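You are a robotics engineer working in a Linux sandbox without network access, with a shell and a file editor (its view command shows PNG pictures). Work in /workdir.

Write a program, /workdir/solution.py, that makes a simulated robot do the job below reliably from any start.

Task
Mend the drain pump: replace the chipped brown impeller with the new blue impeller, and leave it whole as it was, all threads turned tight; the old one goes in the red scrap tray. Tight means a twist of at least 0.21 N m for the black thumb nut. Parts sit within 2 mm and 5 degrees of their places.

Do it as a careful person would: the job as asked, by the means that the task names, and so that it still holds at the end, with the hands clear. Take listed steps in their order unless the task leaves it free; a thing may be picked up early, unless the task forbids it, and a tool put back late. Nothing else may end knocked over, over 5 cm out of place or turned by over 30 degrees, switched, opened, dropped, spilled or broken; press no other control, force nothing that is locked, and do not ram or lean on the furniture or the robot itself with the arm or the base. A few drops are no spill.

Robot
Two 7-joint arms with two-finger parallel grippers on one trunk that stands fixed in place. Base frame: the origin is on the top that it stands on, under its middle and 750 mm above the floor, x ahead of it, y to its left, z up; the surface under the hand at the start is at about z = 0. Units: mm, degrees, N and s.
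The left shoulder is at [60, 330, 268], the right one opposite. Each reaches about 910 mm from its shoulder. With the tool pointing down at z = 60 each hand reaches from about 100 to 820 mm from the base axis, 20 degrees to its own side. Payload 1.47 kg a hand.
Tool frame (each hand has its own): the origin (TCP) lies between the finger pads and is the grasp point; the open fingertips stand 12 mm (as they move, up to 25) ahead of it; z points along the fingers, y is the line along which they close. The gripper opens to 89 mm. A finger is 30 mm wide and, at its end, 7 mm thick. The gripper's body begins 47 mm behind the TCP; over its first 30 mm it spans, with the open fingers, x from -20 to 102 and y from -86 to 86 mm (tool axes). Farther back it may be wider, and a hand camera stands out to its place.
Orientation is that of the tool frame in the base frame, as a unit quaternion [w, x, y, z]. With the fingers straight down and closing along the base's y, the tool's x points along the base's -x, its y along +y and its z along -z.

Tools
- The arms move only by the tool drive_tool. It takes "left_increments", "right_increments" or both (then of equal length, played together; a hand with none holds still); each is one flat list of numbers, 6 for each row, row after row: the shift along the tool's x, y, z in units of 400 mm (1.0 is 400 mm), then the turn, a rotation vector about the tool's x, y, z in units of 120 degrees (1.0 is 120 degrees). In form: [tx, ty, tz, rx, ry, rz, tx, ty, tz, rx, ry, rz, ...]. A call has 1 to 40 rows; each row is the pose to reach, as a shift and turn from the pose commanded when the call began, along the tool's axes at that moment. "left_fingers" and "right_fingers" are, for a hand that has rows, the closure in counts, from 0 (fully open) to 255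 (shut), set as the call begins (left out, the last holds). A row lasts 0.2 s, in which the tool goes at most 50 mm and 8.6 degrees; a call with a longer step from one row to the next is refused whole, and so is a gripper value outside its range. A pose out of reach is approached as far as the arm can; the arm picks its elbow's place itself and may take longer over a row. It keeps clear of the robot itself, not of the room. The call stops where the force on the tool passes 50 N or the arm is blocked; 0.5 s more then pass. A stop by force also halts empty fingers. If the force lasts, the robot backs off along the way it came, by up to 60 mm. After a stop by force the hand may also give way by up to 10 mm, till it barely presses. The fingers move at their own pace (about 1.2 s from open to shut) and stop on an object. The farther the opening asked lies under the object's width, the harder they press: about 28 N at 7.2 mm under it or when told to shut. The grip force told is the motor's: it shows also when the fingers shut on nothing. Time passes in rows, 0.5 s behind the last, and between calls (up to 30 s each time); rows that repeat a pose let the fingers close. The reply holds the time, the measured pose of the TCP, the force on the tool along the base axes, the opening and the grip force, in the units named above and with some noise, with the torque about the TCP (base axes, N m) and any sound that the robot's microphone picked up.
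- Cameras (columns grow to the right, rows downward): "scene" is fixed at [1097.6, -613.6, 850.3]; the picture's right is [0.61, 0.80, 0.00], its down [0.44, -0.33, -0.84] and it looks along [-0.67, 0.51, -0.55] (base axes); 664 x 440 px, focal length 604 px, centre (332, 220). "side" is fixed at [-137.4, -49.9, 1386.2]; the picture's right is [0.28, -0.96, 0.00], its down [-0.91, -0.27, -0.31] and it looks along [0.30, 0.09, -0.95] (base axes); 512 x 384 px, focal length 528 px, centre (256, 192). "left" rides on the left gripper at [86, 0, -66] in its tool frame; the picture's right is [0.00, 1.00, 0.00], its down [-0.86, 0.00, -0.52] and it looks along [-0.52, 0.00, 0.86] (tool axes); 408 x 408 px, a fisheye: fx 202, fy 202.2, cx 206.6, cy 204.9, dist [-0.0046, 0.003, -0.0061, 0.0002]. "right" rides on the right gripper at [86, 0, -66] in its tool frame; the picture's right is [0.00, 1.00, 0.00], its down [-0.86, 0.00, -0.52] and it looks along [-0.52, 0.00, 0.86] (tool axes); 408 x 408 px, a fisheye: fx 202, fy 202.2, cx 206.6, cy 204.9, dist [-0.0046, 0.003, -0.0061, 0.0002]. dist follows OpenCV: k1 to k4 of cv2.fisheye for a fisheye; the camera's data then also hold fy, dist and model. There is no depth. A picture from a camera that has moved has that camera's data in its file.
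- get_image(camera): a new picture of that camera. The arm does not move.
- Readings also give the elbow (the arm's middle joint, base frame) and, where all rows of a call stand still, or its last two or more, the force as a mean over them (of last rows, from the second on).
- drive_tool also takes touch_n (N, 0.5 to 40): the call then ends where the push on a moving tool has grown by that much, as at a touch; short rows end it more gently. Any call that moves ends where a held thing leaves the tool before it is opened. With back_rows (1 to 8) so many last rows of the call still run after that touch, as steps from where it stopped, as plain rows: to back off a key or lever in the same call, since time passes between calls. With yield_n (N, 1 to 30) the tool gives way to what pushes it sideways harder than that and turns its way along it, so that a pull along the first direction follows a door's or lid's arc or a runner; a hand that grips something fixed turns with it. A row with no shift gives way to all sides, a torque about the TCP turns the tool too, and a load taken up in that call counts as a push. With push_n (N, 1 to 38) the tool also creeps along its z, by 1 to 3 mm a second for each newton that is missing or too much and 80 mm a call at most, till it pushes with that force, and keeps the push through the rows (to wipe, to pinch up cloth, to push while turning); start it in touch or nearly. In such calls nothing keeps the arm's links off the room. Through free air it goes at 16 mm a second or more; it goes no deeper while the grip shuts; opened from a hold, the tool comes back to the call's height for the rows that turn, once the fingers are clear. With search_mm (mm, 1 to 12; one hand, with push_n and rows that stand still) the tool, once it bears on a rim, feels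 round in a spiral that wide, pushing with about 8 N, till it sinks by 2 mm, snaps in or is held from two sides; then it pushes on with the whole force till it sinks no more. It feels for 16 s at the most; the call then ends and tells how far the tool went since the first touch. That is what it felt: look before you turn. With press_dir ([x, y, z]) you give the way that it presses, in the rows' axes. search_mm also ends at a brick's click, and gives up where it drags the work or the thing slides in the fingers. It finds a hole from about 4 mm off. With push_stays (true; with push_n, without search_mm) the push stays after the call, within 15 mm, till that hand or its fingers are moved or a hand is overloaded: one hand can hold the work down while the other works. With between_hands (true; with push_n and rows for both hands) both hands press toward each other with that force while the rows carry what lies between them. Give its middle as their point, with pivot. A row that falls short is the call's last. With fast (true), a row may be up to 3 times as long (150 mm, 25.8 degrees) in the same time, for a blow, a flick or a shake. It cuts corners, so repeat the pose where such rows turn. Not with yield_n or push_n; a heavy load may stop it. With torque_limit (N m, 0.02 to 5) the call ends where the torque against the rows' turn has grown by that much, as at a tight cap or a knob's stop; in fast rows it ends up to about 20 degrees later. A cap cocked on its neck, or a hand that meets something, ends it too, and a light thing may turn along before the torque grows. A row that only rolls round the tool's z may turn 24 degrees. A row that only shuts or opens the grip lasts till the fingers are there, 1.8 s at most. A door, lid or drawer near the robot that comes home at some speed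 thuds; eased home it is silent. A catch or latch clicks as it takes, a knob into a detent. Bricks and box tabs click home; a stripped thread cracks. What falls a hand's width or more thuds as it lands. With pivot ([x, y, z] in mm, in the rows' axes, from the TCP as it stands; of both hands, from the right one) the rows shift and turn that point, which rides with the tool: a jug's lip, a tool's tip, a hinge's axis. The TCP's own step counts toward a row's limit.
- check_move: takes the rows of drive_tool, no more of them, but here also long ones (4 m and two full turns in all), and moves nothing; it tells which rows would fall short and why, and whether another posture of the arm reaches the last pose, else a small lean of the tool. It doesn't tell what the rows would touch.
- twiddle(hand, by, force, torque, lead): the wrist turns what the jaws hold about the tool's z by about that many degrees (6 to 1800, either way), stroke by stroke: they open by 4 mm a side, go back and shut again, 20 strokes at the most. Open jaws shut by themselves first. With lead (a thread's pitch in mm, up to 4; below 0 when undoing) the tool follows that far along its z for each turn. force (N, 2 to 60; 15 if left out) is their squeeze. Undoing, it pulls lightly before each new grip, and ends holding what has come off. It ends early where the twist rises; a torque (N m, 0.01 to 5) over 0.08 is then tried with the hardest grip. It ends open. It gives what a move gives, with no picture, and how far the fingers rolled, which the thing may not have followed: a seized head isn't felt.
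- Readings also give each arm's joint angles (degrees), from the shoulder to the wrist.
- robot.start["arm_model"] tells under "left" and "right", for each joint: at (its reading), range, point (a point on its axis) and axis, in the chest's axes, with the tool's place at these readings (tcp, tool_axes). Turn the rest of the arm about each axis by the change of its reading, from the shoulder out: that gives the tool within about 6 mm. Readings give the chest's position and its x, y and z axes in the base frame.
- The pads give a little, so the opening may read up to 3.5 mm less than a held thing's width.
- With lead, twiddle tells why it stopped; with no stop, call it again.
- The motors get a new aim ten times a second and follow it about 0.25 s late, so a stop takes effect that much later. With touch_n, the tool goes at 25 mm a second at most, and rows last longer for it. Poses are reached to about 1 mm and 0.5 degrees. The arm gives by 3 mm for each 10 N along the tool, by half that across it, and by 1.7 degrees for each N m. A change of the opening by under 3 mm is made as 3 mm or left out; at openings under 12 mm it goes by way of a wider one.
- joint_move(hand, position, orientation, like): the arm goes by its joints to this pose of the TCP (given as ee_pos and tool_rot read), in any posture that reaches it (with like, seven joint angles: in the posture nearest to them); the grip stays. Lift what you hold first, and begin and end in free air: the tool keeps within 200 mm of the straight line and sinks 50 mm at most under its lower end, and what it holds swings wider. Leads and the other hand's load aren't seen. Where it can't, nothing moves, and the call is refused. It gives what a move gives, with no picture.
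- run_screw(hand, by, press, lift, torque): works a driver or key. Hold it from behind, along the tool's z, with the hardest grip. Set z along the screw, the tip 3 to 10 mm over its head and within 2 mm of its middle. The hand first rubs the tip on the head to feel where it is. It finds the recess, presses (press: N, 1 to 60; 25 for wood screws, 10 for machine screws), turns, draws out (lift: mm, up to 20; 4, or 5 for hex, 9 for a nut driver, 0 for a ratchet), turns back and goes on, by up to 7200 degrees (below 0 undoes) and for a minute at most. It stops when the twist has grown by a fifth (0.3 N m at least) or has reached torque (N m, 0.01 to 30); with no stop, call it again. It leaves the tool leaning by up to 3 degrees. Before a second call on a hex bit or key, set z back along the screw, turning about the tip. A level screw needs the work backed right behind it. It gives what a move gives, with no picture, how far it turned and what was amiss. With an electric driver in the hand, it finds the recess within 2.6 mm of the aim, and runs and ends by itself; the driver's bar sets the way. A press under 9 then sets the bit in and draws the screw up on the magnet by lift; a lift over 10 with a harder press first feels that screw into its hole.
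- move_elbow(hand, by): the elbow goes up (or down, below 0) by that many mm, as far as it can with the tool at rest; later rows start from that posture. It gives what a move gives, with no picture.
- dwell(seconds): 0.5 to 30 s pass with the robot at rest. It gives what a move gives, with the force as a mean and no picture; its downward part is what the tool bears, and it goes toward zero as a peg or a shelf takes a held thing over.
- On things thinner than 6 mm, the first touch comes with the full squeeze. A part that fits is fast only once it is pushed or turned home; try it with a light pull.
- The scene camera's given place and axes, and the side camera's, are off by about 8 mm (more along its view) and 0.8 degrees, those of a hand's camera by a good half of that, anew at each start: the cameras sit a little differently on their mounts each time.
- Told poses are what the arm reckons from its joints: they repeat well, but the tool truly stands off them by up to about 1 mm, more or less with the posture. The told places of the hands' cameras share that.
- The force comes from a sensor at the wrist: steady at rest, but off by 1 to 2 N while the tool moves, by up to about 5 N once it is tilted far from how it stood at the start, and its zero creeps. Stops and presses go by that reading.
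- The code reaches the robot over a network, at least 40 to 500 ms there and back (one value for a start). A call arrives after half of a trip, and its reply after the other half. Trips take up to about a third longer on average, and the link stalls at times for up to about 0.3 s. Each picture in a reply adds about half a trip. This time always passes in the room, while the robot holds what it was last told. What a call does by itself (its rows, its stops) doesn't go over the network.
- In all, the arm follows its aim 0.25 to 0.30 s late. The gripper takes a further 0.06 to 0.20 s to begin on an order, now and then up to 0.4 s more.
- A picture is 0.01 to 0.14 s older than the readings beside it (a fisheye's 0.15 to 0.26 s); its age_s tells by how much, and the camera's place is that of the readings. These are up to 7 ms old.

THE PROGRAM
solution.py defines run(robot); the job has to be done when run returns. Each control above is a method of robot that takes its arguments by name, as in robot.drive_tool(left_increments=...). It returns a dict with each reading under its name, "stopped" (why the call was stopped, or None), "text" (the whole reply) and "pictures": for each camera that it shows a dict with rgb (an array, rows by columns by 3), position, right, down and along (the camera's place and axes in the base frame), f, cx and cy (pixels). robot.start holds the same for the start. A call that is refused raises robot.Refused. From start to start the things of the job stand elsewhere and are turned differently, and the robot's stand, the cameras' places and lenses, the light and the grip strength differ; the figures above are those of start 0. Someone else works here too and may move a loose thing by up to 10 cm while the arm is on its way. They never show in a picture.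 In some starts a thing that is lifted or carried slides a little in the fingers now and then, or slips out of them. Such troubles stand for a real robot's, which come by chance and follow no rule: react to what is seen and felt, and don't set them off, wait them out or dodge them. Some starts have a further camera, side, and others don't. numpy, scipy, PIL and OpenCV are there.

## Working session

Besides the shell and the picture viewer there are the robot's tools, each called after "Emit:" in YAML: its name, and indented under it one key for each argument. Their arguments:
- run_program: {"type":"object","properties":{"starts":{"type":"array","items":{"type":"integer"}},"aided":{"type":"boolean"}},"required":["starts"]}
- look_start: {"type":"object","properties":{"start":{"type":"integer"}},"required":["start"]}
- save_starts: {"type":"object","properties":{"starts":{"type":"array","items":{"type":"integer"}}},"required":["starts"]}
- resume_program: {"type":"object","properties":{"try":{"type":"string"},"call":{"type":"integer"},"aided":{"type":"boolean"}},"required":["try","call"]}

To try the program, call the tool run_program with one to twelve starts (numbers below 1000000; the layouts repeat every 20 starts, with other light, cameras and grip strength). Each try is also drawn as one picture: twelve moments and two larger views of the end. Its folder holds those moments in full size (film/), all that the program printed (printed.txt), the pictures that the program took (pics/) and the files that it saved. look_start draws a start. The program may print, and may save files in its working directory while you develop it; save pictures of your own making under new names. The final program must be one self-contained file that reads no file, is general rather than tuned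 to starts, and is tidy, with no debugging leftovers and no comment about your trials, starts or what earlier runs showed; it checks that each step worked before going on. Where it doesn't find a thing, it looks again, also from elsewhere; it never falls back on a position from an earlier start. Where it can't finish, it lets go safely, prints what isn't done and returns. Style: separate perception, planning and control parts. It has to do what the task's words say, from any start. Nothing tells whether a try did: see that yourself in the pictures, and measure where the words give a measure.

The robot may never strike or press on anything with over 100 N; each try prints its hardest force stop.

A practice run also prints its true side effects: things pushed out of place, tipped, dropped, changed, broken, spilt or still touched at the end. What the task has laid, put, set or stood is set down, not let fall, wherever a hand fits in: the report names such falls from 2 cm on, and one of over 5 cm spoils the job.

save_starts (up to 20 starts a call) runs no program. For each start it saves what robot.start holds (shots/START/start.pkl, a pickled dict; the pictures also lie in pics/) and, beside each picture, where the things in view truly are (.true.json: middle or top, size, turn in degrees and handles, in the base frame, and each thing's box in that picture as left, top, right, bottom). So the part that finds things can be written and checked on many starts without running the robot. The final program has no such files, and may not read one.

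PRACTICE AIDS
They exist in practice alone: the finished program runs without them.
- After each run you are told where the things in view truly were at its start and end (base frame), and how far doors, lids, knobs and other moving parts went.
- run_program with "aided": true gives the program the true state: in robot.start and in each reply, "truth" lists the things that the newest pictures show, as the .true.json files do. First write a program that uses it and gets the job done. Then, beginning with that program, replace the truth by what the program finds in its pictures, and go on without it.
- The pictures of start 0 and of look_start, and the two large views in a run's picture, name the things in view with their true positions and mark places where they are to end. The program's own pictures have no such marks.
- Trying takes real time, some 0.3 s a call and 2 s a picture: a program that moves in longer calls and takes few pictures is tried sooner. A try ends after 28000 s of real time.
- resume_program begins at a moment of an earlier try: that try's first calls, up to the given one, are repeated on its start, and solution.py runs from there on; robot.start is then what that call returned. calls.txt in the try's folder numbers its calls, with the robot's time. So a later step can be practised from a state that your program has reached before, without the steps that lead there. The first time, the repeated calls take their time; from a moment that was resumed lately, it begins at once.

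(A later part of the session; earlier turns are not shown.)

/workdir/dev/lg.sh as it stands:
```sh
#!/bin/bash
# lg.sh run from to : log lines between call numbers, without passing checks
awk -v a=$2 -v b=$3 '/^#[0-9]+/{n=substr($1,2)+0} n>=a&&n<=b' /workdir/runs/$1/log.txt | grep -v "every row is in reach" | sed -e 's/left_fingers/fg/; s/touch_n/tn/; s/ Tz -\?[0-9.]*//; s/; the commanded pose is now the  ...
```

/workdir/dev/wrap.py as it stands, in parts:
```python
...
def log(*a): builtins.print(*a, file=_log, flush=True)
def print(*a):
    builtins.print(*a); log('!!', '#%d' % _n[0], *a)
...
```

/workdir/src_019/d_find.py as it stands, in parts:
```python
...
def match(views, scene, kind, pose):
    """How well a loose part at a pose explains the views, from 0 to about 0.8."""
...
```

```bash
cd /workdir; grep -h calibrate runs/018_start41/log.txt | cut -c1-200; grep -h calibrate runs/01[5678]_start*/log.txt | sed 's/.*mount//' | uniq | sort -t, -k3 -n | cut -c1-60 | awk 'NR<=4 || NR>=30'; dev/lg.sh 019_start75 105 150 220
```

```text
  * calibrate [217.2 -200.8 0.0] y-35.0 t0.0ag 0.68 0.64 0.67 0.69 0.72 0.74 mount [-0.23, -0.48, 14.67, -0.04, 0.2, 0.16] 1.0s
 [0.18, -3.19, -6.87, -0.07, -0.38, -0.17] 1.2s
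 [-0.53, -2.89, -5.68, -0.52, -0.17, 0.15] 1.7s
 [-3.57, 1.05, -5.54, -0.34, 0.08, 0.08] 1.1s
 [-4.31, -5.47, -4.98, -0.42, 0.4, -0.41] 1.2s
 [-3.9, -0.93, 6.55, -0.33, -0.18, 0.35] 1.2s
 [-1.08, 0.5, 9.01, -0.31, 0.09, 0.14] 1.1s
 [-1.61, 0.25, 9.02, 0.08, 0.61, -0.75] 1.1s
 [2.41, -0.97, 11.35, -0.75, 0.27, -0.21] 0.8s
 [0.55, -1.16, 11.97, -0.4, 0.14, -0.01] 1.2s
 [0.27, -0.66, 12.18, 0.0, 0.06, 0.23] 1.3s
 [-0.23, -0.48, 14.67, -0.04, 0.2, 0.16] 1.0s
#105 pic22 motor 250,-139,59 -138 0; blue 325,23,18 108 0; cover 179,125,26 -98 0; nut 360,101,17 176 0; nut 210,-19,9 -150 0; brown 250,-139,82 -138 0
  * sight_part cover[[192, 120, 14]] 0.1s
  * find_part cover[191.4 120.6 0.0] y-97.8 t0.0ag 0.75 0.75 3.9s
== put the brown impeller in the scrap tray #105 w898
#107 t536 w905 drive L12 fg=79.0 -> [250.0 -138.1 152.3] y-138.3 t180.0 F [-0.3, 0.7, -0.5] op 60.8 J 42 27 114  
#108 pic23 motor 250,-139,59 -138 0; blue 325,23,18 108 0; cover 179,125,26 -98 0; nut 360,101,17 176 0; nut 210,-19,9 -150 0; brown 250,-139,82 -138 0
  * follow_pump [250.5 -138.1 0.0] y-138.1 t0.0ag 0.87 0.1s
  * find_on_pegs brown impeller 0.0ag 0.70 0.1s
#109 t540 w909 drive L16  -> [329.6 139.9 340.0] y-100.4 t179.8 F [-0.3, 0.6, -0.4] op 60.8 J 27 5 111  
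#110 t541 w910 joint L0 position=[330.0, 140.0, 340.0] like=[35.0, -29.0, 0.0, 125.0, 0.0, 83.0, 114.9] -> [329.5 139.8 340.0] y-100.6 t179.8 F [-0.3, 0.8, -0.5] op 60.8 J 33 1 113  
#111 t544 w913 joint R0 position=[300.71, -100.07, 315.0] like=[80.0, -45.0, -70.0, 130.0, 0.0, 92.0, 62.0] -> [300.2 -99.8 314.8] y174.0 t135.0 F [0.2, -0.6, -0.4] op 14.0 J 60 -34 32  
#113 t549 w917 drive L20  -> [330.3 140.0 340.2] y121.0 t179.9 F [-0.3, 0.8, -0.5] op 60.8 J 61 -19 -13  
#114 t552 w918 drive L9  -> [330.1 140.2 339.5] y75.0 t179.8 F [-0.3, 0.7, -0.5] op 60.8 J 73 -27 -54  
#115 t553 w920 joint L0 position=[330.0, 140.0, 340.0] like=[35.0, -29.0, 0.0, 125.0, 0.0, 83.0, -70.25] -> [330.2 140.3 340.0] y74.5 t179.9 F [-0.2, 0.7, -0.7] op 60.8 J 34 0 -70  
#116 t556 w921 drive R8  -> [301.2 -101.1 160.5] y174.0 t135.0 F [-0.1, -0.6, -0.5] op 14.0 J 57 -31 20  
#117 t561 w926 drive R24 tn=3.5 -> [301.5 -100.9 100.5] y173.9 t135.0 F [0.0, -1.1, 0.4] op 14.0 J 58 -32 14  row 23: TOUCH
#118 t564 w931 drive R10 push_n=32.0 press_dir=[0.71, 0.0, 0.71] push_stays=1.0 -> [302.7 -97.0 99.9] y173.7 t134.5 F [-4.4, 2.7, 32.1] op 20.4 J 57 -31 14  
#119 check l 18 left hand would fall short: row 12, 13, 14, 15, 16, 17, 18 (row 12: the arm would meet the other arm; short by 5.0 mm and 1.0 degrees; another posture of the arm reaches the last pose)
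!! #119 Trying to put the brown impeller in the scrap tray: the hand can't get at the brown impeller.
#120 t565 w934 drive L11 tn=12.0 -> [330.1 140.3 343.3] y74.5 t179.8 F [-0.3, 0.8, -0.6] op 60.8 J 35 0 -70 RF [-4.2, -1.6, 32.7] row 1 (right hand): the held thing left the tool
#121 t567 w938 dwell L0 seconds=1.5 -> [330.0 140.4 343.5] y74.5 t179.9 F [-0.2, 0.9, -0.6] op 60.8 J 35 0 -70 RF [-4.1, -1.7, 32.9] 
#122 t570 w943 drive L11 tn=12.0 -> [330.0 140.8 390.5] y74.5 t179.9 F [-0.4, 0.8, -0.4] op 60.8 J 35 0 -70 RF [-4.1, -1.7, 32.7] 
#123 t572 w945 drive R2  -> [300.5 -100.4 103.5] y173.7 t134.8 F [0.1, -0.6, -0.6] op 13.6 J 58 -32 15  
#124 t574 w946 drive L6  -> [329.9 139.9 340.1] y74.5 t179.9 F [-0.1, 1.0, -0.4] op 60.8 J 34 0 -70  
#125 t574 w947 joint L0 position=[330.0, 140.0, 340.0] like=[35.0, -29.0, 0.0, 125.0, 0.0, 83.0, -70.5] -> [329.9 139.8 340.2] y74.5 t179.9 F [-0.1, 1.0, -0.4] op 60.8 J 34 0 -70  
#126 t579 w951 drive R18  -> [300.1 -100.0 314.9] y173.7 t134.9 F [0.1, -0.6, -1.0] op 13.6 J 56 -30 32  
#127 t582 w954 joint R0 position=[326.0, -755.0, 347.0] like=[115.0, -20.0, -172.0, 70.0, 0.0, 105.0, 0.0] -> [325.9 -754.9 346.6] y122.7 t164.9 F [0.2, -0.2, -0.4] op 13.6 J 110 -163 3  
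#128 t586 w957 drive L16  -> [299.4 -109.5 309.4] y-0.0 t179.7 F [-0.3, 0.9, -0.4] op 60.8 J 51 10 -118  
#129 pic24 motor 250,-139,59 -138 0; blue 325,23,18 108 0; cover 179,125,26 -98 0; nut 360,101,17 176 0; nut 210,-19,9 -150 0; brown 250,-139,82 -138 0
#130 t589 w960 drive L11  -> [299.8 130.0 310.0] y-0.1 t179.7 F [-0.4, 0.9, -0.5] op 60.8 J 42 -2 -139  
#131 pic25 motor 250,-139,59 -138 0; blue 325,23,18 108 0; cover 179,125,26 -98 0; nut 360,101,17 176 0; nut 210,-19,9 -150 0; brown 250,-139,82 -138 0
  * find_pump [249.7 -138.9 0.0] y-138.2 t0.0ag 0.85 0.74 2.1s
  * find_rectangle wood[346.5 77.7 0.0] y87.4 t0.0ag 0.70 0.84 0.1s
  * find_rectangle red[299.5 316.7 0.0] y74.6 t0.0ag 0.69 0.56 0.1s
  * find_leaflet [499.9 118.8 0.0] y-2.8 t0.0ag 0.85 0.85 0.4s
#132 check l 19 left hand would fall short: row 14, 15, 16, 17, 18, 19 (row 14: joint 7 at its end (1 is at the shoulder); short by 4.0 mm and 66.0 degrees; another posture of the arm reaches the last pose)
#134 t596 w970 drive L15 fg=79.0 -> [249.8 -139.2 152.2] y41.6 t179.9 F [-0.2, 0.9, -0.5] op 60.8 J 51 17 -67  
#135 pic26 motor 250,-139,59 -138 0; blue 325,23,18 108 0; cover 179,125,26 -98 0; nut 360,101,17 176 0; nut 210,-19,9 -150 0; brown 250,-139,82 -138 0
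  * follow_pump [250.2 -138.2 0.0] y-138.3 t0.0ag 0.86 0.1s
  * find_on_pegs brown impeller -0.0ag 0.70 0.1s
#136 t600 w974 drive L16  -> [329.4 140.7 339.1] y77.7 t179.7 F [-0.4, 0.9, -0.7] op 60.8 J 36 -1 -66  
#137 t602 w974 joint L0 position=[330.0, 140.0, 340.0] like=[35.0, -29.0, 0.0, 125.0, 0.0, 83.0, -67.0] -> [330.2 139.9 340.0] y77.7 t179.7 F [-0.5, 1.1, -0.7] op 60.8 J 34 0 -67  
#138 t605 w977 joint R0 position=[300.49, -98.84, 315.0] like=[80.0, -45.0, -70.0, 130.0, 0.0, 92.0, 62.0] -> [300.4 -98.6 315.2] y-174.3 t135.0 F [0.3, -0.4, -0.9] op 13.6 J 49 -20 24  
#140 t607 w978 drive L6  -> [329.9 140.0 339.7] y74.9 t179.6 F [-0.3, 0.9, -0.6] op 60.8 J 35 0 -69  
#141 t608 w979 joint L0 position=[330.0, 140.0, 340.0] like=[35.0, -29.0, 0.0, 125.0, 0.0, 83.0, -70.38] -> [329.8 140.1 339.7] y74.5 t179.8 F [-0.3, 1.0, -0.5] op 60.8 J 35 0 -70  
#142 t610 w980 drive R8  -> [300.2 -99.1 160.2] y-174.3 t135.0 F [0.2, -0.4, -0.9] op 13.6 J 48 -18 16  
#143 t615 w983 drive R24 tn=3.5 -> [301.0 -99.7 100.6] y-174.3 t135.0 F [-0.2, -0.8, -0.1] op 13.6 J 47 -17 12  row 23: TOUCH
#144 t618 w988 drive R10 push_n=32.0 press_dir=[0.71, 0.0, 0.71] push_stays=1.0 -> [301.3 -99.4 100.4] y-174.2 t134.3 F [-4.7, -6.6, 31.9] op 14.0 J 47 -17 12  
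#145 check l 19 left hand would fall short: row 13, 14, 15, 16, 17, 18, 19 (row 13: the arm would meet the other arm; short by 25.0 mm and 3.0 degrees; another posture of the arm reaches the last pose)
!! #145 Trying to put the brown impeller in the scrap tray: the hand can't get at the brown impeller.
#146 t621 w994 drive L10 tn=12.0 -> [329.6 140.0 389.5] y74.5 t179.8 F [-0.2, 0.8, -0.6] op 60.8 J 35 0 -70 RF [-4.7, -6.5, 31.8] 
#147 t622 w995 drive R2  -> [300.4 -99.8 103.9] y-174.2 t134.9 F [0.2, -0.5, -1.0] op 13.6 J 47 -17 13  
#148 t624 w997 drive L6  -> [329.9 139.7 340.0] y74.5 t179.8 F [-0.3, 0.8, -0.5] op 60.8 J 35 0 -70  
#149 t625 w998 joint L0 position=[330.0, 140.0, 340.0] like=[35.0, -29.0, 0.0, 125.0, 0.0, 83.0, -70.4] -> [330.0 139.7 340.2] y74.5 t179.8 F [-0.2, 0.7, -0.5] op 60.8 J 35 0 -70  
#150 t629 w1001 drive R18  -> [299.7 -99.6 315.7] y-174.3 t135.0 F [0.2, -0.6, -0.8] op 13.6 J 45 -16 24  
```

```bash
cd /workdir; dev/lg.sh 019_start76 128 160 220
```

```text
#128 t590 w987 drive L3  -> [217.2 -235.9 100.3] y-59.0 t179.8 F [0.8, -4.2, -7.7] op 45.6 J 58 19 -156 RF [-5.5, -0.9, 33.2] 
#129 t591 w989 drive L3  -> [217.2 -235.8 100.4] y-58.9 t179.8 F [1.2, -6.5, -14.9] op 45.6 J 59 17 -157 RF [-5.9, -1.6, 33.4] 
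#130 t593 w992 drive L3  -> [217.0 -235.9 100.9] y-59.0 t179.5 F [1.3, -6.2, -20.6] op 45.6 J 59 17 -157 RF [-5.5, -1.0, 33.4] 
#131 t594 w994 drive L3  -> [218.8 -242.9 124.1] y-59.0 t179.6 F [-1.4, 0.9, 2.3] op 45.6 J 59 17 -157 RF [-5.7, -1.4, 33.8] 
#132 t595 w995 drive L1  -> [219.1 -242.8 125.1] y-59.1 t179.8 F [-0.2, 0.0, -0.5] op 45.6 J 59 17 -157 RF [-5.5, -1.4, 33.0] 
#133 t596 w998 drive L5 tn=10.0 -> [219.4 -243.3 145.1] y-59.1 t179.8 F [-0.1, 0.1, -0.6] op 45.6 J 59 18 -158 RF [-5.6, -1.4, 32.9] 
#134 t598 w999 drive R2  -> [248.6 -285.0 106.9] y145.1 t135.1 F [0.0, -0.2, 0.0] op 14.0 J 73 -85 62  
#135 t602 w1006 drive L20  -> [274.7 -50.9 75.1] y-27.1 t179.8 F [-0.6, 0.0, -1.1] op 45.6 J 46 13 -144  
#136 t606 w1011 drive L18  -> [330.4 139.8 96.3] y4.8 t179.9 F [-0.3, 0.4, -0.8] op 45.6 J 36 -1 -139  
#137 t608 w1012 joint L0 position=[330.0, 140.0, 96.32] like=[35.0, -29.0, 0.0, 125.0, 0.0, 83.0, -140.0] -> [330.2 139.9 96.3] y4.8 t179.9 F [0.0, 0.3, -1.1] op 45.6 J 52 -18 -134  
#138 t612 w1016 drive R18  -> [250.2 -284.7 315.1] y144.9 t134.9 F [0.1, -0.2, -0.1] op 14.0 J 70 -56 74  
#139 t615 w1019 joint R0 position=[326.0, -755.0, 347.0] like=[115.0, -20.0, -172.0, 70.0, 0.0, 105.0, 0.0] -> [325.5 -755.3 346.9] y122.5 t164.7 F [0.0, -0.2, 0.0] op 14.0 J 110 -163 3  
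#140 check l 17 left hand would fall short: row 14, 15, 16, 17 (row 14: joint 2, 7 at its end (1 is at the shoulder); short by 3.0 mm and 74.0 degrees; another posture of the arm reaches the last pose)
#141 check l 19 left hand would fall short: row 14, 15, 16, 17, 18, 19 (row 14: joint 2, 7 at its end (1 is at the shoulder); short by 2.0 mm and 72.0 degrees; another posture of the arm reaches the last pose)
#143 t620 w1026 drive L20  -> [222.8 227.7 78.5] y141.5 t180.0 F [-0.3, -0.2, -1.1] op 45.6 J 17 23 -21  
#144 t621 w1027 drive L9  -> [223.0 227.3 78.8] y141.4 t179.9 F [0.1, 0.1, -1.1] op 45.6 J 17 23 -21  
!! #144 Trying to put the brown impeller in the scrap tray: the left hand didn't get where it should (it fell short).
#145 t624 w1030 drive L10 tn=12.0 -> [222.9 227.1 128.4] y141.5 t179.9 F [0.0, 0.4, -0.6] op 45.6 J 15 19 -21  
#146 t628 w1035 drive L19  -> [330.4 139.9 96.2] y123.7 t179.7 F [-0.4, 0.3, -0.8] op 45.6 J 9 26 -29  
#147 t629 w1036 joint L0 position=[330.0, 140.0, 96.31] like=[35.0, -29.0, 0.0, 125.0, 0.0, 83.0, -21.2] -> [330.4 140.1 96.3] y123.7 t179.7 F [-0.2, 0.3, -0.8] op 45.6 J -3 40 -34  
#149 t634 w1041 drive L20  -> [246.0 -85.9 74.6] y105.7 t179.6 F [0.0, -0.1, -0.9] op 45.6 J 15 51 7  
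#150 t635 w1043 drive L3  -> [246.3 -85.6 57.1] y105.8 t179.6 F [-0.5, 0.3, -0.6] op 45.6 J 17 48 9  
#151 t639 w1046 drive L21 tn=3.5 -> [245.9 -85.7 28.8] y105.4 t179.6 F [-0.5, 0.5, -0.3] op 45.6 J 19 45 13  row 17: TOUCH
#152 t640 w1048 drive L1 fg=79.0 -> [245.9 -85.6 28.8] y105.4 t179.6 F [-0.3, 0.6, -0.7] op 61.6 J 19 45 13  
#153 t642 w1049 drive L4  -> [246.4 -85.0 67.4] y105.4 t179.6 F [-0.2, 0.3, -0.9] op 61.6 J 14 50 8  
#154 t646 w1051 drive L17  -> [329.6 140.5 339.6] y152.8 t179.8 F [0.0, 0.2, -0.9] op 61.6 J -2 26 -7  
#155 t648 w1052 joint L0 position=[330.0, 140.0, 340.0] like=[35.0, -29.0, 0.0, 125.0, 0.0, 83.0, 8.0] -> [329.9 140.0 339.5] y152.9 t179.9 F [-0.2, 0.1, -0.7] op 61.6 J 34 0 7  
#156 t652 w1055 drive L20  -> [302.1 -88.5 309.8] y13.0 t179.6 F [-0.2, 0.5, -0.8] op 61.6 J 56 3 -106  
#157 t654 w1056 drive L5  -> [299.7 -109.7 310.3] y-0.1 t179.6 F [-0.5, 0.3, -0.3] op 61.6 J 56 4 -118  
#158 pic25 motor 217,-235,59 -59 0; blue 227,67,18 -167 0; cover 314,-131,26 -95 0; nut 285,5,17 -101 0; nut 177,-86,9 -5 0; brown 247,-86,10 105 0
#159 t657 w1059 drive L11  -> [300.3 130.0 309.1] y-0.1 t179.9 F [-0.7, 0.1, -0.6] op 61.6 J 50 -8 -135  
#160 pic26 motor 217,-235,59 -59 0; blue 227,67,18 -167 0; cover 314,-131,26 -95 0; nut 285,5,17 -101 0; nut 177,-86,9 -5 0; brown 247,-86,10 105 0
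  * find_pump [216.2 -236.1 0.0] y-59.1 t0.0ag 0.83 0.73 1.7s
  * find_rectangle wood[289.3 38.7 0.0] y89.9 t0.0ag 0.74 0.88 0.1s
  * find_rectangle red[259.7 251.5 0.0] y69.6 t0.0ag 0.53 0.67 0.1s
  * find_leaflet [445.7 121.0 0.0] y-3.8 t0.0ag 0.84 0.86 0.5s
```

```bash
cd /workdir; dev/lg.sh 019_start67 275 345 250 | grep -v " pic" | sed 's/ J [-0-9 ]*  / /' | cut -c1-230
```

```text
  * follow_pump [179.7 -165.9 0.0] y-89.0 t0.0ag 0.75 0.1s
  * find_on_pegs cover 0.1ag 0.65 0.1s
== screw on the first thumb nut #275 w1326
#277 t897 w1328 drive L8  -> [230.2 -105.3 120.4] y-179.9 t179.8 F [0.1, 0.6, -0.6] op 44.8 
#279 t900 w1330 drive L7  -> [289.1 -105.3 80.8] y-179.9 t179.7 F [0.4, 0.7, -0.7] op 44.8 
  * sight_part thumb nut[[300, -106, 14]] 0.1s
  * find_part thumb nut[300.1 -105.4 0.0] y1.6 t0.0ag 0.64 0.56 0.8s
#282 t904 w1335 drive L6 fg=132.0 -> [300.4 -105.5 66.2] y-178.7 t179.6 F [0.5, 0.8, -0.5] op 42.0 
  * follow_part thumb nut[299.5 -105.8 0.0] y-0.8 t0.0ag 0.64 0.56 0.62 0.2s
#284 t905 w1337 drive L2  -> [300.2 -106.1 66.2] y179.2 t180.0 F [0.4, 0.6, -0.5] op 42.0 
#285 t906 w1338 drive L2  -> [299.1 -105.7 66.0] y179.2 t180.0 F [0.4, 0.6, -0.8] op 42.0 
#286 t909 w1340 drive L8 tn=6.0 -> [299.2 -105.8 28.1] y179.2 t180.0 F [0.5, 0.6, -0.2] op 42.0 
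#287 t910 w1342 drive L1 fg=255.0 -> [299.1 -105.7 28.3] y179.2 t180.0 F [0.3, 0.7, -0.1] op 27.7 
  * find_in_hand thumb nut slid=False [0.4 0.1 28.3] y-180.0 t180.0 -> [0.7 -0.0 28.3] y-180.0 t179.6 ag 0.75 world [299.8 -105.7 0.0] y-0.8 t0.4 0.1s
#289 t912 w1345 drive L4 tn=10.0 -> [299.0 -105.5 42.5] y179.2 t180.0 F [0.4, 0.9, -0.5] op 27.7 
#291 t918 w1354 drive L20  -> [179.6 -217.5 167.2] y105.7 t179.7 F [0.3, 0.8, -0.6] op 27.7 
#292 t919 w1356 drive L3  -> [180.1 -217.4 166.7] y105.9 t179.5 F [0.3, 0.9, -0.7] op 27.7 
  * find_in_hand thumb nut slid=True [0.7 -0.0 28.3] y-165.0 t179.6 -> [0.7 -0.3 28.1] y-165.0 t178.8 ag 0.71 world [180.3 -217.9 138.6] y-89.1 t0.7 0.1s
  * follow_pump [180.0 -166.2 0.0] y-89.1 t0.0ag 0.65 0.1s
#294 t921 w1360 drive L4 tn=3.5 -> [181.0 -218.1 151.8] y105.9 t179.0 F [0.4, 0.9, -0.7] op 27.7 
  * find_in_hand thumb nut slid=True [0.7 -0.3 28.1] y-165.0 t178.8 -> [0.7 -0.2 28.1] y-165.0 t178.6 ag 0.67 world [180.9 -218.4 123.7] y-89.1 t0.5 0.1s
  * follow_pump [180.1 -166.0 0.0] y-89.1 t0.0ag 0.66 0.1s
#296 t923 w1364 drive L2  -> [180.7 -217.5 150.5] y105.9 t179.0 F [0.5, 0.9, -0.8] op 27.7 
#297 t925 w1369 drive L21 tn=6.0 -> [180.5 -217.9 145.1] y105.9 t178.9 F [0.6, 1.0, -0.7] op 27.7 row 9: TOUCH
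#298 t932 w1389 drive L10 push_n=8.0 search_mm=3.0 -> [179.2 -216.0 139.7] y105.1 t179.5 F [-2.2, 4.4, 0.9] op 27.7 the left tool went since the first touch: [-1.7, 1.2, -0.3] | row 10: it sank and bears again, or is held from two
#299 t934 w1392 drive L1 fg=130.0 -> [179.1 -216.0 139.7] y105.0 t179.5 F [0.3, 0.5, -0.5] op 43.1 
#300 t936 w1394 drive L4  -> [181.3 -217.1 177.6] y105.5 t179.5 F [0.4, 0.7, -0.8] op 43.1 
#302 t938 w1396 drive L6 fg=132.0 -> [180.8 -217.7 177.3] y105.5 t180.0 F [0.2, 0.4, -0.7] op 43.1 
  * follow_pump [178.9 -165.8 0.0] y-89.8 t0.0ag 0.69 0.1s
  * find_on_pegs thumb nut 6.6ag 0.59 0.1s
#304 t941 w1399 drive L8 tn=6.0 -> [179.4 -217.7 140.9] y105.5 t180.0 F [0.3, 0.7, -0.4] op 43.1 
#305 t1002 w1500 twidd L0 by=1800.0 force=20.0 lead=1.0 torque=0.32 -> [178.7 -216.7 138.6] y75.2 t179.3 F [0.1, 0.4, -1.1] op 41.2 fingers rolled: 930.0 | strokes: 6
#306 t1004 w1502 drive L3  -> [179.2 -216.5 163.3] y75.2 t179.3 F [0.0, 0.4, -1.0] op 41.2 
#308 t1007 w1504 drive L11 fg=132.0 -> [179.2 -218.3 178.8] y105.1 t180.0 F [0.5, 0.4, -0.8] op 41.2 
  * follow_pump [178.9 -165.4 0.0] y-89.8 t0.0ag 0.70 0.1s
  * find_on_pegs thumb nut 4.0ag 0.51 0.1s
#310 t1010 w1508 drive L9 tn=6.0 -> [179.0 -217.5 137.7] y105.6 t180.0 F [0.2, 0.4, -0.5] op 41.2 
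#311 t1072 w1624 twidd L0 by=1800.0 force=20.0 lead=1.0 torque=0.32 -> [179.1 -216.5 135.5] y75.3 t179.3 F [0.1, 0.3, -0.4] op 40.0 fingers rolled: 930.0 | strokes: 6
#312 t1073 w1625 drive L3  -> [178.7 -216.2 160.8] y75.3 t179.4 F [0.3, 0.6, -0.7] op 40.0 
#314 t1076 w1628 drive L11 fg=132.0 -> [178.8 -217.5 175.7] y105.1 t179.7 F [0.4, 0.4, -0.9] op 43.1 
  * follow_pump [178.7 -165.9 0.0] y-89.8 t0.0ag 0.70 0.1s
  * find_on_pegs thumb nut 2.2ag 0.53 0.1s
#316 t1079 w1631 drive L8 tn=6.0 -> [178.6 -217.8 136.6] y105.1 t179.8 F [0.3, 0.6, -0.8] op 43.1 
#317 t1130 w1717 twidd L0 by=1800.0 force=20.0 lead=1.0 torque=0.32 -> [179.3 -216.7 136.8] y-153.3 t179.3 F [-0.1, 0.3, -0.7] op 42.0 fingers rolled: 374.0 | strokes: 6 | stopped: the twist at the wrist rose to the torque asked f
#318 t1132 w1719 drive L3  -> [179.5 -216.3 162.5] y-153.3 t179.3 F [0.2, 0.7, -0.6] op 42.0 
#320 t1136 w1723 drive L19 fg=132.0 -> [179.1 -217.6 174.0] y105.4 t179.7 F [0.2, 0.5, -0.6] op 42.0 
  * follow_pump [178.8 -166.1 0.0] y-89.8 t0.0ag 0.68 0.1s
  * find_on_pegs thumb nut 1.4ag 0.52 0.1s
#323 t1139 w1726 drive L6 fg=132.0 -> [178.7 -218.3 173.2] y105.4 t179.8 F [0.3, 0.8, -0.6] op 42.0 
  * follow_pump [178.9 -166.1 0.0] y-89.7 t0.0ag 0.65 0.1s
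  * find_on_pegs thumb nut 1.3ag 0.54 0.1s
#325 t1142 w1728 drive L8 tn=6.0 -> [179.5 -217.7 134.9] y105.4 t179.7 F [0.1, 0.7, -0.7] op 42.0 
#326 t1213 w1875 twidd L0 by=-1800.0 force=30.0 lead=-1.0 torque=0.8 -> [179.3 -216.5 136.4] y-105.0 t179.1 F [0.1, 0.7, -0.3] op 41.7 fingers rolled: -630.0 | strokes: 7
#327 t1214 w1876 drive L3  -> [179.1 -216.3 161.5] y-105.0 t179.1 F [0.3, 0.6, -0.5] op 41.7 
#329 t1219 w1880 drive L20 fg=132.0 -> [179.0 -218.1 241.3] y118.0 t179.8 F [0.5, 0.9, -0.8] op 41.7 
#330 t1221 w1881 drive L5 fg=132.0 -> [179.2 -218.3 173.7] y105.8 t179.7 F [0.2, 0.3, -0.2] op 41.7 
  * follow_pump [178.8 -165.6 0.0] y-89.7 t0.0ag 0.67 0.1s
  * find_on_pegs thumb nut 3.1ag 0.55 0.1s
#332 t1224 w1883 drive L8 tn=6.0 -> [178.8 -217.6 136.3] y105.3 t179.7 F [0.2, 0.4, -0.4] op 41.7 
#333 t1290 w2001 twidd L0 by=-1800.0 force=30.0 lead=-1.0 torque=0.8 -> [179.0 -216.7 139.1] y-104.5 t179.4 F [0.3, 0.7, -0.8] op 40.0 fingers rolled: -870.0 | strokes: 6
#334 t1292 w2002 drive L3  -> [179.2 -216.3 164.0] y-104.5 t179.4 F [0.5, 0.6, -0.6] op 40.0 
#336 t1297 w2006 drive L20 fg=132.0 -> [178.3 -217.4 241.3] y118.2 t179.9 F [0.2, 0.5, -0.5] op 42.8 
#337 t1299 w2008 drive L5 fg=132.0 -> [179.3 -217.5 175.1] y105.4 t179.9 F [0.2, 0.6, -0.8] op 42.8 
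  * follow_pump [178.9 -165.6 0.0] y-89.8 t0.0ag 0.69 0.1s
  * find_on_pegs thumb nut 5.5ag 0.51 0.1s
#339 t1302 w2011 drive L8 tn=6.0 -> [178.8 -217.8 139.3] y105.4 t179.9 F [0.5, 0.8, -0.8] op 42.8 
#340 t1367 w2127 twidd L0 by=-1800.0 force=30.0 lead=-1.0 torque=0.8 -> [179.8 -216.2 146.8] y-105.2 t179.4 F [0.3, 0.8, -0.7] op 27.7 fingers rolled: -870.0 | strokes: 6 | stopped: it has come off its thread and is still held
#341 t1368 w2130 drive L5 tn=10.0 -> [179.6 -215.6 167.0] y-105.2 t179.4 F [0.3, 0.6, -0.6] op 27.7 
!! #341 Trying to screw on the first thumb nut: the thumb nut stood 5.5 mm above its seat.
#342 t1371 w2135 drive L10 tn=12.0 -> [179.8 -215.8 217.3] y-105.2 t179.4 F [0.3, 0.9, -0.8] op 27.7 
#343 t1376 w2142 drive L20  -> [245.5 -59.9 87.6] y-92.3 t179.6 F [0.2, 0.7, -0.6] op 27.7 
#344 t1381 w2148 drive L19  -> [329.6 140.2 96.3] y-75.0 t179.7 F [0.2, 0.9, -0.9] op 27.7 
#345 t1383 w2152 joint L0 position=[330.0, 140.0, 96.62] like=[35.0, -29.0, 0.0, 125.0, 0.0, 83.0, 140.0] -> [330.1 139.7 96.8] y-75.0 t179.7 F [0.5, 0.9, -0.7] op 27.7 
```

```bash
cd /workdir; cat > dev/lifts.py <<'EOF'
import glob,re,collections,numpy as np
D=collections.defaultdict(list)
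for f in sorted(glob.glob('/workdir/runs/01[5-9]_*/log.txt')+glob.glob('/workdir/runs/02*/log.txt')):
    run=f.split('/')[-2]; step=None; rows=[]; L=open(f).read().split('\n'); tight=False; first=True; pressed=False
    for l in L:
        if l.startswith('=='): step=l; first=True; tight=False; pressed=False
        if 'twidd' in l: tight='torque asked' in l and 'by=1800' in l
        m=re.match(r'  \* find_on_pegs (.*) (-?[\d.]+)ag ([\d.]+)',l)
        if m:
            k,v=m[1],float(m[2])
            if 'take off' in step and first: D[k+' at first'].append((v,run))
            if 'scrap' in step and first: D[k+' at first'].append((v,run))
            if k=='thumb nut' and tight: D['nut tight'].append((v,run)); tight=False
            if 'cover back' in step and k=='cover': D['cover back'].append((v,run))
            if 'fit the blue' in step: D['blue %s'%('offered' if first else 'later')].append((v,run))
            first=False
for k,v in D.items():
    a=np.array([x[0] for x in v]); s=sorted(v); print(k,len(a),'mean %.2f sd %.2f'%(a.mean(),a.std()),s[:3],s[-7:])
EOF
python3 dev/lifts.py; grep -E "joint R0|drive R10|meet|!!" runs/019_start75/log.txt | cut -c1-190
```

```text
thumb nut at first 94 mean 0.12 sd 0.23 [(-0.4, '017_start19'), (-0.4, '017_start34'), (-0.4, '018_start51')] [(0.5, '019_start68'), (0.5, '019_start73'), (0.5, '019_start76'), (0.6, '017_start13'), (0.6, '018_start50'), (0.6, '019_start69'), (0.7, '017_start15')]
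cover at first 47 mean 0.04 sd 0.28 [(-0.5, '015_start0'), (-0.5, '018_start52'), (-0.4, '017_start19')] [(0.4, '015_start8'), (0.4, '017_start13'), (0.4, '018_start41'), (0.4, '018_start42'), (0.5, '018_start3'), (0.5, '019_start69'), (0.6, '017_start3')]
brown impeller at first 46 mean -0.04 sd 0.15 [(-0.6, '015_start6'), (-0.3, '019_start52'), (-0.2, '015_start12')] [(0.1, '017_start18'), (0.1, '017_start9'), (0.2, '015_start10'), (0.2, '018_start57'), (0.2, '019_start68'), (0.3, '015_start8'), (0.3, '019_start73')]
blue offered 44 mean 6.41 sd 3.33 [(-0.4, '018_start45'), (-0.2, '019_start76'), (0.5, '017_start13')] [(9.5, '019_start69'), (9.8, '018_start41'), (9.9, '018_start47'), (10.0, '017_start15'), (10.0, '017_start24'), (10.9, '015_start3'), (11.5, '019_start79')]
blue later 65 mean 2.54 sd 3.70 [(-0.8, '018_start46'), (-0.7, '015_start6'), (-0.7, '019_start76')] [(8.4, '015_start3'), (8.4, '015_start3'), (8.8, '015_start3'), (8.8, '015_start3'), (8.8, '015_start3'), (10.0, '015_start3'), (10.9, '015_start3')]
cover back 43 mean -0.26 sd 0.41 [(-0.9, '015_start12'), (-0.9, '017_start0'), (-0.8, '015_start10')] [(0.1, '019_start76'), (0.2, '018_start45'), (0.3, '019_start66'), (0.4, '015_start7'), (0.4, '018_start52'), (0.6, '019_start68'), (0.8, '015_start5')]
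nut tight 132 mean 0.24 sd 0.47 [(-1.1, '017_start19'), (-0.9, '017_start19'), (-0.7, '018_start3')] [(1.1, '015_start7'), (1.1, '019_start75'), (1.1, '019_start75'), (1.2, '019_start76'), (1.3, '019_start67'), (1.4, '019_start67'), (1.7, '019_start67')]
#5 t14 w12 joint R0 position=[326.0, -755.0, 347.0] like=[115.0, -20.0, -172.0, 70.0, 0.0, 105.0, 0.0] -> [326.4 -754.8 346.7] y122.4 t165.1 F [-0.1, 0.1, 0.1] Tz -0.01 op 14.0 J 109 -163 3 
#111 t544 w913 joint R0 position=[300.71, -100.07, 315.0] like=[80.0, -45.0, -70.0, 130.0, 0.0, 92.0, 62.0] -> [300.2 -99.8 314.8] y174.0 t135.0 F [0.2, -0.6, -0.4] Tz -0.08 op 14.0 J 60 -34
#118 t564 w931 drive R10 push_n=32.0 press_dir=[0.71, 0.0, 0.71] push_stays=1.0 -> [302.7 -97.0 99.9] y173.7 t134.5 F [-4.4, 2.7, 32.1] Tz -0.34 op 20.4 J 57 -31 14  
#119 check l 18 left hand would fall short: row 12, 13, 14, 15, 16, 17, 18 (row 12: the arm would meet the other arm; short by 5.0 mm and 1.0 degrees; another posture of the arm reaches the 
!! #119 Trying to put the brown impeller in the scrap tray: the hand can't get at the brown impeller.
#127 t582 w954 joint R0 position=[326.0, -755.0, 347.0] like=[115.0, -20.0, -172.0, 70.0, 0.0, 105.0, 0.0] -> [325.9 -754.9 346.6] y122.7 t164.9 F [0.2, -0.2, -0.4] Tz 0.0 op 13.6 J 110 -163
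#138 t605 w977 joint R0 position=[300.49, -98.84, 315.0] like=[80.0, -45.0, -70.0, 130.0, 0.0, 92.0, 62.0] -> [300.4 -98.6 315.2] y-174.3 t135.0 F [0.3, -0.4, -0.9] Tz -0.07 op 13.6 J 49 -20
#144 t618 w988 drive R10 push_n=32.0 press_dir=[0.71, 0.0, 0.71] push_stays=1.0 -> [301.3 -99.4 100.4] y-174.2 t134.3 F [-4.7, -6.6, 31.9] Tz -0.09 op 14.0 J 47 -17 12  
#145 check l 19 left hand would fall short: row 13, 14, 15, 16, 17, 18, 19 (row 13: the arm would meet the other arm; short by 25.0 mm and 3.0 degrees; another posture of the arm reaches the
!! #145 Trying to put the brown impeller in the scrap tray: the hand can't get at the brown impeller.
#151 t633 w1005 joint R0 position=[326.0, -755.0, 347.0] like=[115.0, -20.0, -172.0, 70.0, 0.0, 105.0, 0.0] -> [325.6 -755.2 347.1] y122.8 t165.1 F [-0.1, -0.3, -0.4] Tz -0.01 op 13.6 J 109 
#162 t656 w1027 joint R0 position=[208.63, -179.27, 315.0] like=[80.0, -45.0, -70.0, 130.0, 0.0, 92.0, 62.0] -> [208.6 -179.7 315.1] y65.7 t135.0 F [-0.2, -0.1, 0.0] Tz -0.03 op 13.6 J -14 1
#163 check r 2 right hand would fall short: row 1, 2 (row 1: the arm would meet the robot's body; short by 102.0 mm and 0.0 degrees; no clear posture reaches the last pose from here; it does
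#164 t661 w1031 joint R0 position=[208.63, -179.27, 315.0] like=[-85.0, 45.0, 108.0, 130.0, 0.0, 92.0, 62.0] -> [209.1 -179.3 315.2] y65.6 t135.0 F [0.2, -0.2, -0.2] Tz 0.0 op 13.6 J -158 17
#165 check r 2 right hand would fall short: row 1, 2 (row 1: the arm would meet the robot's body; short by 104.0 mm and 0.0 degrees; no clear posture reaches the last pose from here; it does
#166 t667 w1035 joint R0 position=[207.35, -178.53, 315.0] like=[80.0, -45.0, -70.0, 130.0, 0.0, 92.0, 62.0] -> [207.5 -178.9 314.7] y53.6 t134.9 F [0.2, -0.1, -0.1] Tz 0.02 op 13.6 J 4 3 13
#168 t672 w1039 joint R0 position=[207.35, -178.53, 315.0] like=[-85.0, 45.0, 108.0, 130.0, 0.0, 92.0, 62.0] -> [207.4 -178.2 315.1] y53.8 t134.7 F [0.0, -0.1, -0.2] Tz 0.0 op 13.6 J 0 -2 -6
#169 check r 2 right hand would fall short: row 1, 2 (row 1: the arm would meet the robot's body; short by 34.0 mm and 0.0 degrees; no clear posture reaches the last pose from here; it does 
#172 t677 w1042 joint R0 position=[300.36, -97.46, 315.0] like=[80.0, -45.0, -70.0, 130.0, 0.0, 92.0, 62.0] -> [300.1 -97.6 315.5] y-162.2 t134.9 F [0.2, -0.7, -0.5] Tz -0.08 op 13.6 J 42 -8
#178 t690 w1053 drive R10 push_n=32.0 press_dir=[0.71, 0.0, 0.71] push_stays=1.0 -> [301.6 -96.7 100.2] y-162.3 t134.3 F [-5.2, -5.3, 31.8] Tz -0.13 op 13.6 J 45 -11 8  
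#179 check l 18 left hand would fall short: row 12, 13, 14, 15, 16, 17, 18 (row 12: the arm would meet the other arm; short by 23.0 mm and 3.0 degrees; another posture of the arm reaches the
!! #179 Trying to put the brown impeller in the scrap tray: the hand can't get at the brown impeller.
#185 t704 w1065 joint R0 position=[326.0, -755.0, 347.0] like=[115.0, -20.0, -172.0, 70.0, 0.0, 105.0, 0.0] -> [325.7 -754.7 347.3] y122.4 t165.1 F [0.0, -0.3, -0.4] Tz -0.02 op 13.6 J 109 -
#196 t728 w1086 joint R0 position=[211.64, -179.82, 315.0] like=[80.0, -45.0, -70.0, 130.0, 0.0, 92.0, 62.0] -> [211.3 -179.5 315.0] y89.9 t135.0 F [0.0, -0.4, -0.1] Tz -0.02 op 13.6 J 29 -2
#197 check r 2 right hand would fall short: row 1, 2 (row 1: the arm would meet the robot's body; short by 27.0 mm and 0.0 degrees; another posture of the arm reaches the last pose)
#198 t732 w1089 joint R0 position=[211.64, -179.82, 315.0] like=[-85.0, 45.0, 108.0, 130.0, 0.0, 92.0, 62.0] -> [211.2 -180.1 314.4] y89.9 t134.9 F [0.1, -0.2, -0.3] Tz -0.03 op 13.6 J -146 
#199 check r 2 right hand would fall short: row 1, 2 (row 1: the arm would meet the robot's body; short by 67.0 mm and 0.0 degrees; another posture of the arm reaches the last pose)
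#200 t737 w1092 joint R0 position=[300.78, -98.81, 315.0] like=[80.0, -45.0, -70.0, 130.0, 0.0, 92.0, 62.0] -> [300.5 -98.6 315.3] y-174.1 t135.0 F [0.4, -0.6, -0.8] Tz -0.09 op 13.6 J 46 -1
#206 t750 w1102 drive R10 push_n=32.0 press_dir=[0.71, -0.0, 0.71] push_stays=1.0 -> [301.5 -98.3 100.2] y-174.4 t134.5 F [-5.5, -5.0, 31.9] Tz 0.0 op 14.0 J 47 -17 12  
#207 check l 19 left hand would fall short: row 13, 14, 15, 16, 17, 18, 19 (row 13: the arm would meet the other arm; short by 25.0 mm and 3.0 degrees; another posture of the arm reaches the
!! #207 Trying to put the brown impeller in the scrap tray: the hand can't get at the brown impeller.
#213 t765 w1114 joint R0 position=[326.0, -755.0, 347.0] like=[115.0, -20.0, -172.0, 70.0, 0.0, 105.0, 0.0] -> [325.7 -755.4 346.4] y122.7 t164.9 F [0.2, -0.2, -0.7] Tz -0.02 op 13.6 J 109 -
#224 t788 w1137 joint R0 position=[209.72, -179.76, 315.0] like=[80.0, -45.0, -70.0, 130.0, 0.0, 92.0, 62.0] -> [210.0 -180.2 314.8] y77.6 t135.1 F [0.1, 0.0, -0.3] Tz -0.02 op 13.6 J 19 -12
#225 check r 2 right hand would fall short: row 1, 2 (row 1: the arm would meet the robot's body; short by 76.0 mm and 0.0 degrees; another posture of the arm reaches the last pose)
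#226 t794 w1141 joint R0 position=[209.72, -179.76, 315.0] like=[-85.0, 45.0, 108.0, 130.0, 0.0, 92.0, 62.0] -> [209.8 -180.0 314.6] y77.9 t134.8 F [0.2, 0.0, -0.1] Tz -0.01 op 13.6 J -153 1
#227 check r 2 right hand would fall short: row 1, 2 (row 1: the arm would meet the robot's body; short by 96.0 mm and 0.0 degrees; another posture of the arm reaches the last pose)
#228 t801 w1146 joint R0 position=[208.31, -179.3, 315.0] like=[80.0, -45.0, -70.0, 130.0, 0.0, 92.0, 62.0] -> [208.2 -179.1 315.0] y65.9 t135.0 F [0.2, -0.1, -0.1] Tz 0.0 op 13.6 J 12 -5 12
#229 check r 2 right hand would fall short: row 1, 2 (row 1: the arm would meet the robot's body; short by 99.0 mm and 0.0 degrees; no clear posture reaches the last pose from here; it does 
#230 t806 w1149 joint R0 position=[208.31, -179.3, 315.0] like=[-85.0, 45.0, 108.0, 130.0, 0.0, 92.0, 62.0] -> [208.6 -179.1 315.1] y65.6 t135.1 F [0.1, 0.1, -0.2] Tz -0.02 op 13.6 J -158 17
#231 check r 2 right hand would fall short: row 1, 2 (row 1: the arm would meet the robot's body; short by 104.0 mm and 0.0 degrees; no clear posture reaches the last pose from here; it does
#232 t812 w1153 joint R0 position=[207.03, -178.56, 315.0] like=[80.0, -45.0, -70.0, 130.0, 0.0, 92.0, 62.0] -> [207.6 -178.3 314.5] y53.8 t135.2 F [0.2, 0.0, 0.0] Tz 0.0 op 13.6 J 4 3 136  
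#234 t818 w1157 joint R0 position=[207.03, -178.56, 315.0] like=[-85.0, 45.0, 108.0, 130.0, 0.0, 92.0, 62.0] -> [206.8 -178.9 315.0] y53.9 t134.8 F [0.2, -0.1, 0.0] Tz 0.01 op 13.6 J 0 -2 -6
#235 check r 2 right hand would fall short: row 1, 2 (row 1: the arm would meet the robot's body; short by 33.0 mm and 0.0 degrees; no clear posture reaches the last pose from here; it does 
#238 t823 w1161 joint R0 position=[299.89, -97.31, 315.0] like=[80.0, -45.0, -70.0, 130.0, 0.0, 92.0, 62.0] -> [299.5 -97.3 314.8] y-161.9 t135.1 F [0.3, -0.7, -0.9] Tz -0.09 op 13.6 J 47 -1
#244 t836 w1172 drive R10 push_n=32.0 press_dir=[0.71, -0.0, 0.71] push_stays=1.0 -> [299.8 -96.4 100.3] y-162.3 t134.1 F [-6.2, -6.4, 32.6] Tz -0.09 op 13.6 J 45 -11 9  
#245 check l 18 left hand would fall short: row 12, 13, 14, 15, 16, 17, 18 (row 12: the arm would meet the other arm; short by 22.0 mm and 2.0 degrees; another posture of the arm reaches the
!! #245 Trying to put the brown impeller in the scrap tray: the hand can't get at the brown impeller.
#251 t851 w1184 joint R0 position=[326.0, -755.0, 347.0] like=[115.0, -20.0, -172.0, 70.0, 0.0, 105.0, 0.0] -> [325.5 -755.2 347.1] y122.6 t165.0 F [0.4, -0.2, -0.2] Tz 0.01 op 13.6 J 109 -1
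#262 t874 w1207 joint R0 position=[300.55, -100.26, 315.0] like=[80.0, -45.0, -70.0, 130.0, 0.0, 92.0, 62.0] -> [300.8 -100.7 315.1] y173.8 t134.8 F [0.2, -0.3, -0.8] Tz -0.06 op 13.6 J 122 
#268 t887 w1217 drive R10 push_n=32.0 press_dir=[0.71, -0.0, 0.71] push_stays=1.0 -> [301.9 -99.6 100.0] y174.1 t134.4 F [-4.7, -5.4, 34.6] Tz -0.15 op 14.0 J 143 -111 48  
#286 t923 w1256 joint R0 position=[326.0, -755.0, 347.0] like=[115.0, -20.0, -172.0, 70.0, 0.0, 105.0, 0.0] -> [325.0 -756.3 347.4] y122.5 t165.0 F [0.6, -0.3, -0.2] Tz 0.0 op 13.6 J 109 -16
!! #362 Trying to put the cover back: the cover slipped out of the fingers.
!! #523 The pump is mended.
```

```bash
cd /workdir; for d in runs/01[789]_*; do echo "$d $(grep -m1 calibrate $d/log.txt | cut -c15-44) $(grep -E "push_stays" $d/log.txt | head -1 | sed 's/.*-> //; s/F .*op/op/') meet:$(grep -c 'meet the other' $d/log.txt) pushes:$(grep -c push_stays $d/log.txt)"; done | sed 's/runs.//' | sort -t y -k2 -n
```

```text
017_start3 [327.8 -229.7 0.0] y-144.3 t0.  meet:41 pushes:0
018_start3 [327.8 -229.6 0.0] y-144.3 t0. [382.0 -195.8 100.4] y168.1 t134.7 op 13.7 J 131 -111 46   meet:0 pushes:1
017_start13 [238.8 -147.5 0.0] y-141.9 t0. [292.3 -111.0 100.0] y170.4 t134.4 op 11.2 J 137 -108 47   meet:0 pushes:1
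019_start73 [238.3 -147.3 0.0] y-141.8 t0. [291.0 -111.9 100.8] y170.5 t134.2 op 14.0 J 138 -108 47   meet:0 pushes:1
019_start68 [161.8 -151.1 0.0] y-141.3 t0. [215.0 -115.4 100.4] y170.5 t134.1 op 14.0 J 129 -98 32   meet:0 pushes:1
017_start8 [161.5 -150.8 0.0] y-141.2 t0. [214.8 -113.3 100.1] y171.2 t134.0 op 13.6 J 130 -99 32   meet:0 pushes:1
017_start15 [250.1 -138.4 0.0] y-138.3 t0. [301.8 -100.3 100.2] y173.6 t134.2 op 14.0 J 143 -111 48   meet:0 pushes:1
019_start75 [250.3 -138.3 0.0] y-138.1 t0. [302.7 -97.0 99.9] y173.7 t134.5 op 20.4 J 57 -31 14   meet:5 pushes:6
019_start69 [336.9 -180.7 0.0] y-121.0 t0. [314.4 -232.1 100.1] y107.0 t134.2 op 12.3 J 62 -75 57   meet:0 pushes:1
017_start9 [336.6 -179.8 0.0] y-120.9 t0. [312.2 -231.5 100.4] y107.1 t134.1 op 14.4 J 62 -75 57   meet:0 pushes:1
018_start51 [276.1 -202.1 0.0] y-109.7 t0. [263.0 -257.4 100.5] y118.5 t134.5 op 14.5 J 59 -81 69   meet:0 pushes:1
018_start50 [335.0 -238.6 0.0] y-102.7 t0. [329.5 -294.4 100.1] y125.4 t134.4 op 13.2 J 79 -94 54   meet:0 pushes:1
017_start19 [268.0 -219.1 0.0] y-102.5 t0. [261.1 -275.1 100.6] y125.5 t134.4 op 14.3 J 63 -85 71   meet:0 pushes:1
019_start79 [268.0 -218.4 0.0] y-102.4 t0. [261.0 -274.7 100.3] y125.6 t134.0 op 13.6 J 64 -86 70   meet:0 pushes:1
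017_start24 [224.9 -263.1 0.0] y-97.7 t0.0 [222.8 -320.1 100.5] y130.3 t134.2 op 13.6 J 53 -84 66   meet:5 pushes:1
018_start44 [224.5 -263.4 0.0] y-97.7 t0.0 [222.3 -319.8 100.1] y130.6 t134.0 op 14.4 J 54 -85 66   meet:3 pushes:1
019_start60 [259.8 -135.7 0.0] y-93.8 t0.0 [262.4 -192.5 100.7] y133.9 t134.0 op 14.0 J 77 -75 47   meet:0 pushes:1
017_start0 [259.6 -135.4 0.0] y-93.7 t0.0 [262.1 -192.4 100.2] y134.4 t134.1 op 14.4 J 83 -84 66   meet:0 pushes:1
018_start47 [178.8 -165.4 0.0] y-89.2 t0.0 [184.2 -222.3 99.8] y139.0 t133.9 op 14.1 J 59 -69 58   meet:0 pushes:1
019_start67 [179.5 -165.9 0.0] y-89.0 t0.0 [186.2 -223.5 100.3] y139.1 t134.3 op 14.0 J 59 -69 58   meet:0 pushes:1
017_start34 [354.4 -180.3 0.0] y-80.1 t0.0 [369.2 -236.5 100.8] y136.6 t134.4 op 14.4 J 105 -104 53   meet:0 pushes:1
018_start54 [354.0 -180.9 0.0] y-80.1 t0.0 [371.3 -235.4 100.7] y136.4 t134.4 op 13.6 J 105 -104 54   meet:0 pushes:1
018_start52 [283.2 -192.2 0.0] y-75.5 t0.0 [302.3 -246.6 100.4] y140.6 t134.1 op 13.5 J 90 -93 48  head pan, tilt: [1.7, 63.3] meet:1 pushes:1
019_start52 [283.3 -191.9 0.0] y-75.4 t0.0 [302.5 -246.6 100.3] y140.8 t133.9 op 14.0 J 90 -94 48   meet:0 pushes:1
018_start46 [223.2 -247.9 0.0] y-73.4 t0.0 [245.6 -301.4 100.1] y154.9 t133.8 op 14.0 J 77 -85 35   meet:5 pushes:1
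019_start66 [222.6 -248.3 0.0] y-73.4 t0.0 [244.3 -301.2 100.3] y154.5 t134.2 op 13.9 J 75 -84 35   meet:5 pushes:1
017_start18 [315.8 -128.8 0.0] y-66.7 t0.0 [343.0 -181.2 100.0] y137.3 t134.3 op 14.4 J 109 -102 52   meet:0 pushes:1
019_start78 [315.9 -128.5 0.0] y-66.6 t0.0 [343.0 -180.7 100.4] y137.4 t134.1 op 14.4 J 109 -102 52   meet:0 pushes:1
017_start16 [217.1 -235.0 0.0] y-59.0 t0.0 [251.2 -283.5 100.1] y145.0 t134.2 op 14.1 J 75 -87 62   meet:1 pushes:1
019_start76 [216.5 -235.6 0.0] y-59.0 t0.0 [249.4 -284.4 100.2] y145.0 t134.2 op 14.4 J 75 -87 62   meet:1 pushes:1
017_start37 [348.8 -164.8 0.0] y-55.8 t0.0 [385.3 -211.5 100.0] y136.2 t134.4 op 12.7 J 112 -107 55   meet:0 pushes:1
018_start57 [349.0 -164.9 0.0] y-55.7 t0.0 [386.3 -210.8 100.0] y136.7 t134.2 op 15.5 J 112 -107 56   meet:0 pushes:1
018_start42 [287.8 -138.3 0.0] y-45.0 t0.0 [329.8 -180.2 100.0] y135.1 t134.2 op 14.0 J 104 -98 51   meet:0 pushes:1
018_start41 [217.2 -200.8 0.0] y-35.0 t0.0 [267.4 -234.4 100.2] y145.4 t134.6 op 13.9 J 86 -88 63   meet:0 pushes:1
019_start41 [217.1 -200.6 0.0] y-35.0 t0.0  meet:0 pushes:0
018_start45 [246.1 -156.2 0.0] y-25.9 t0.0 [300.6 -181.1 100.4] y142.5 t134.4 op 14.5 J 102 -94 47   meet:0 pushes:1
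```

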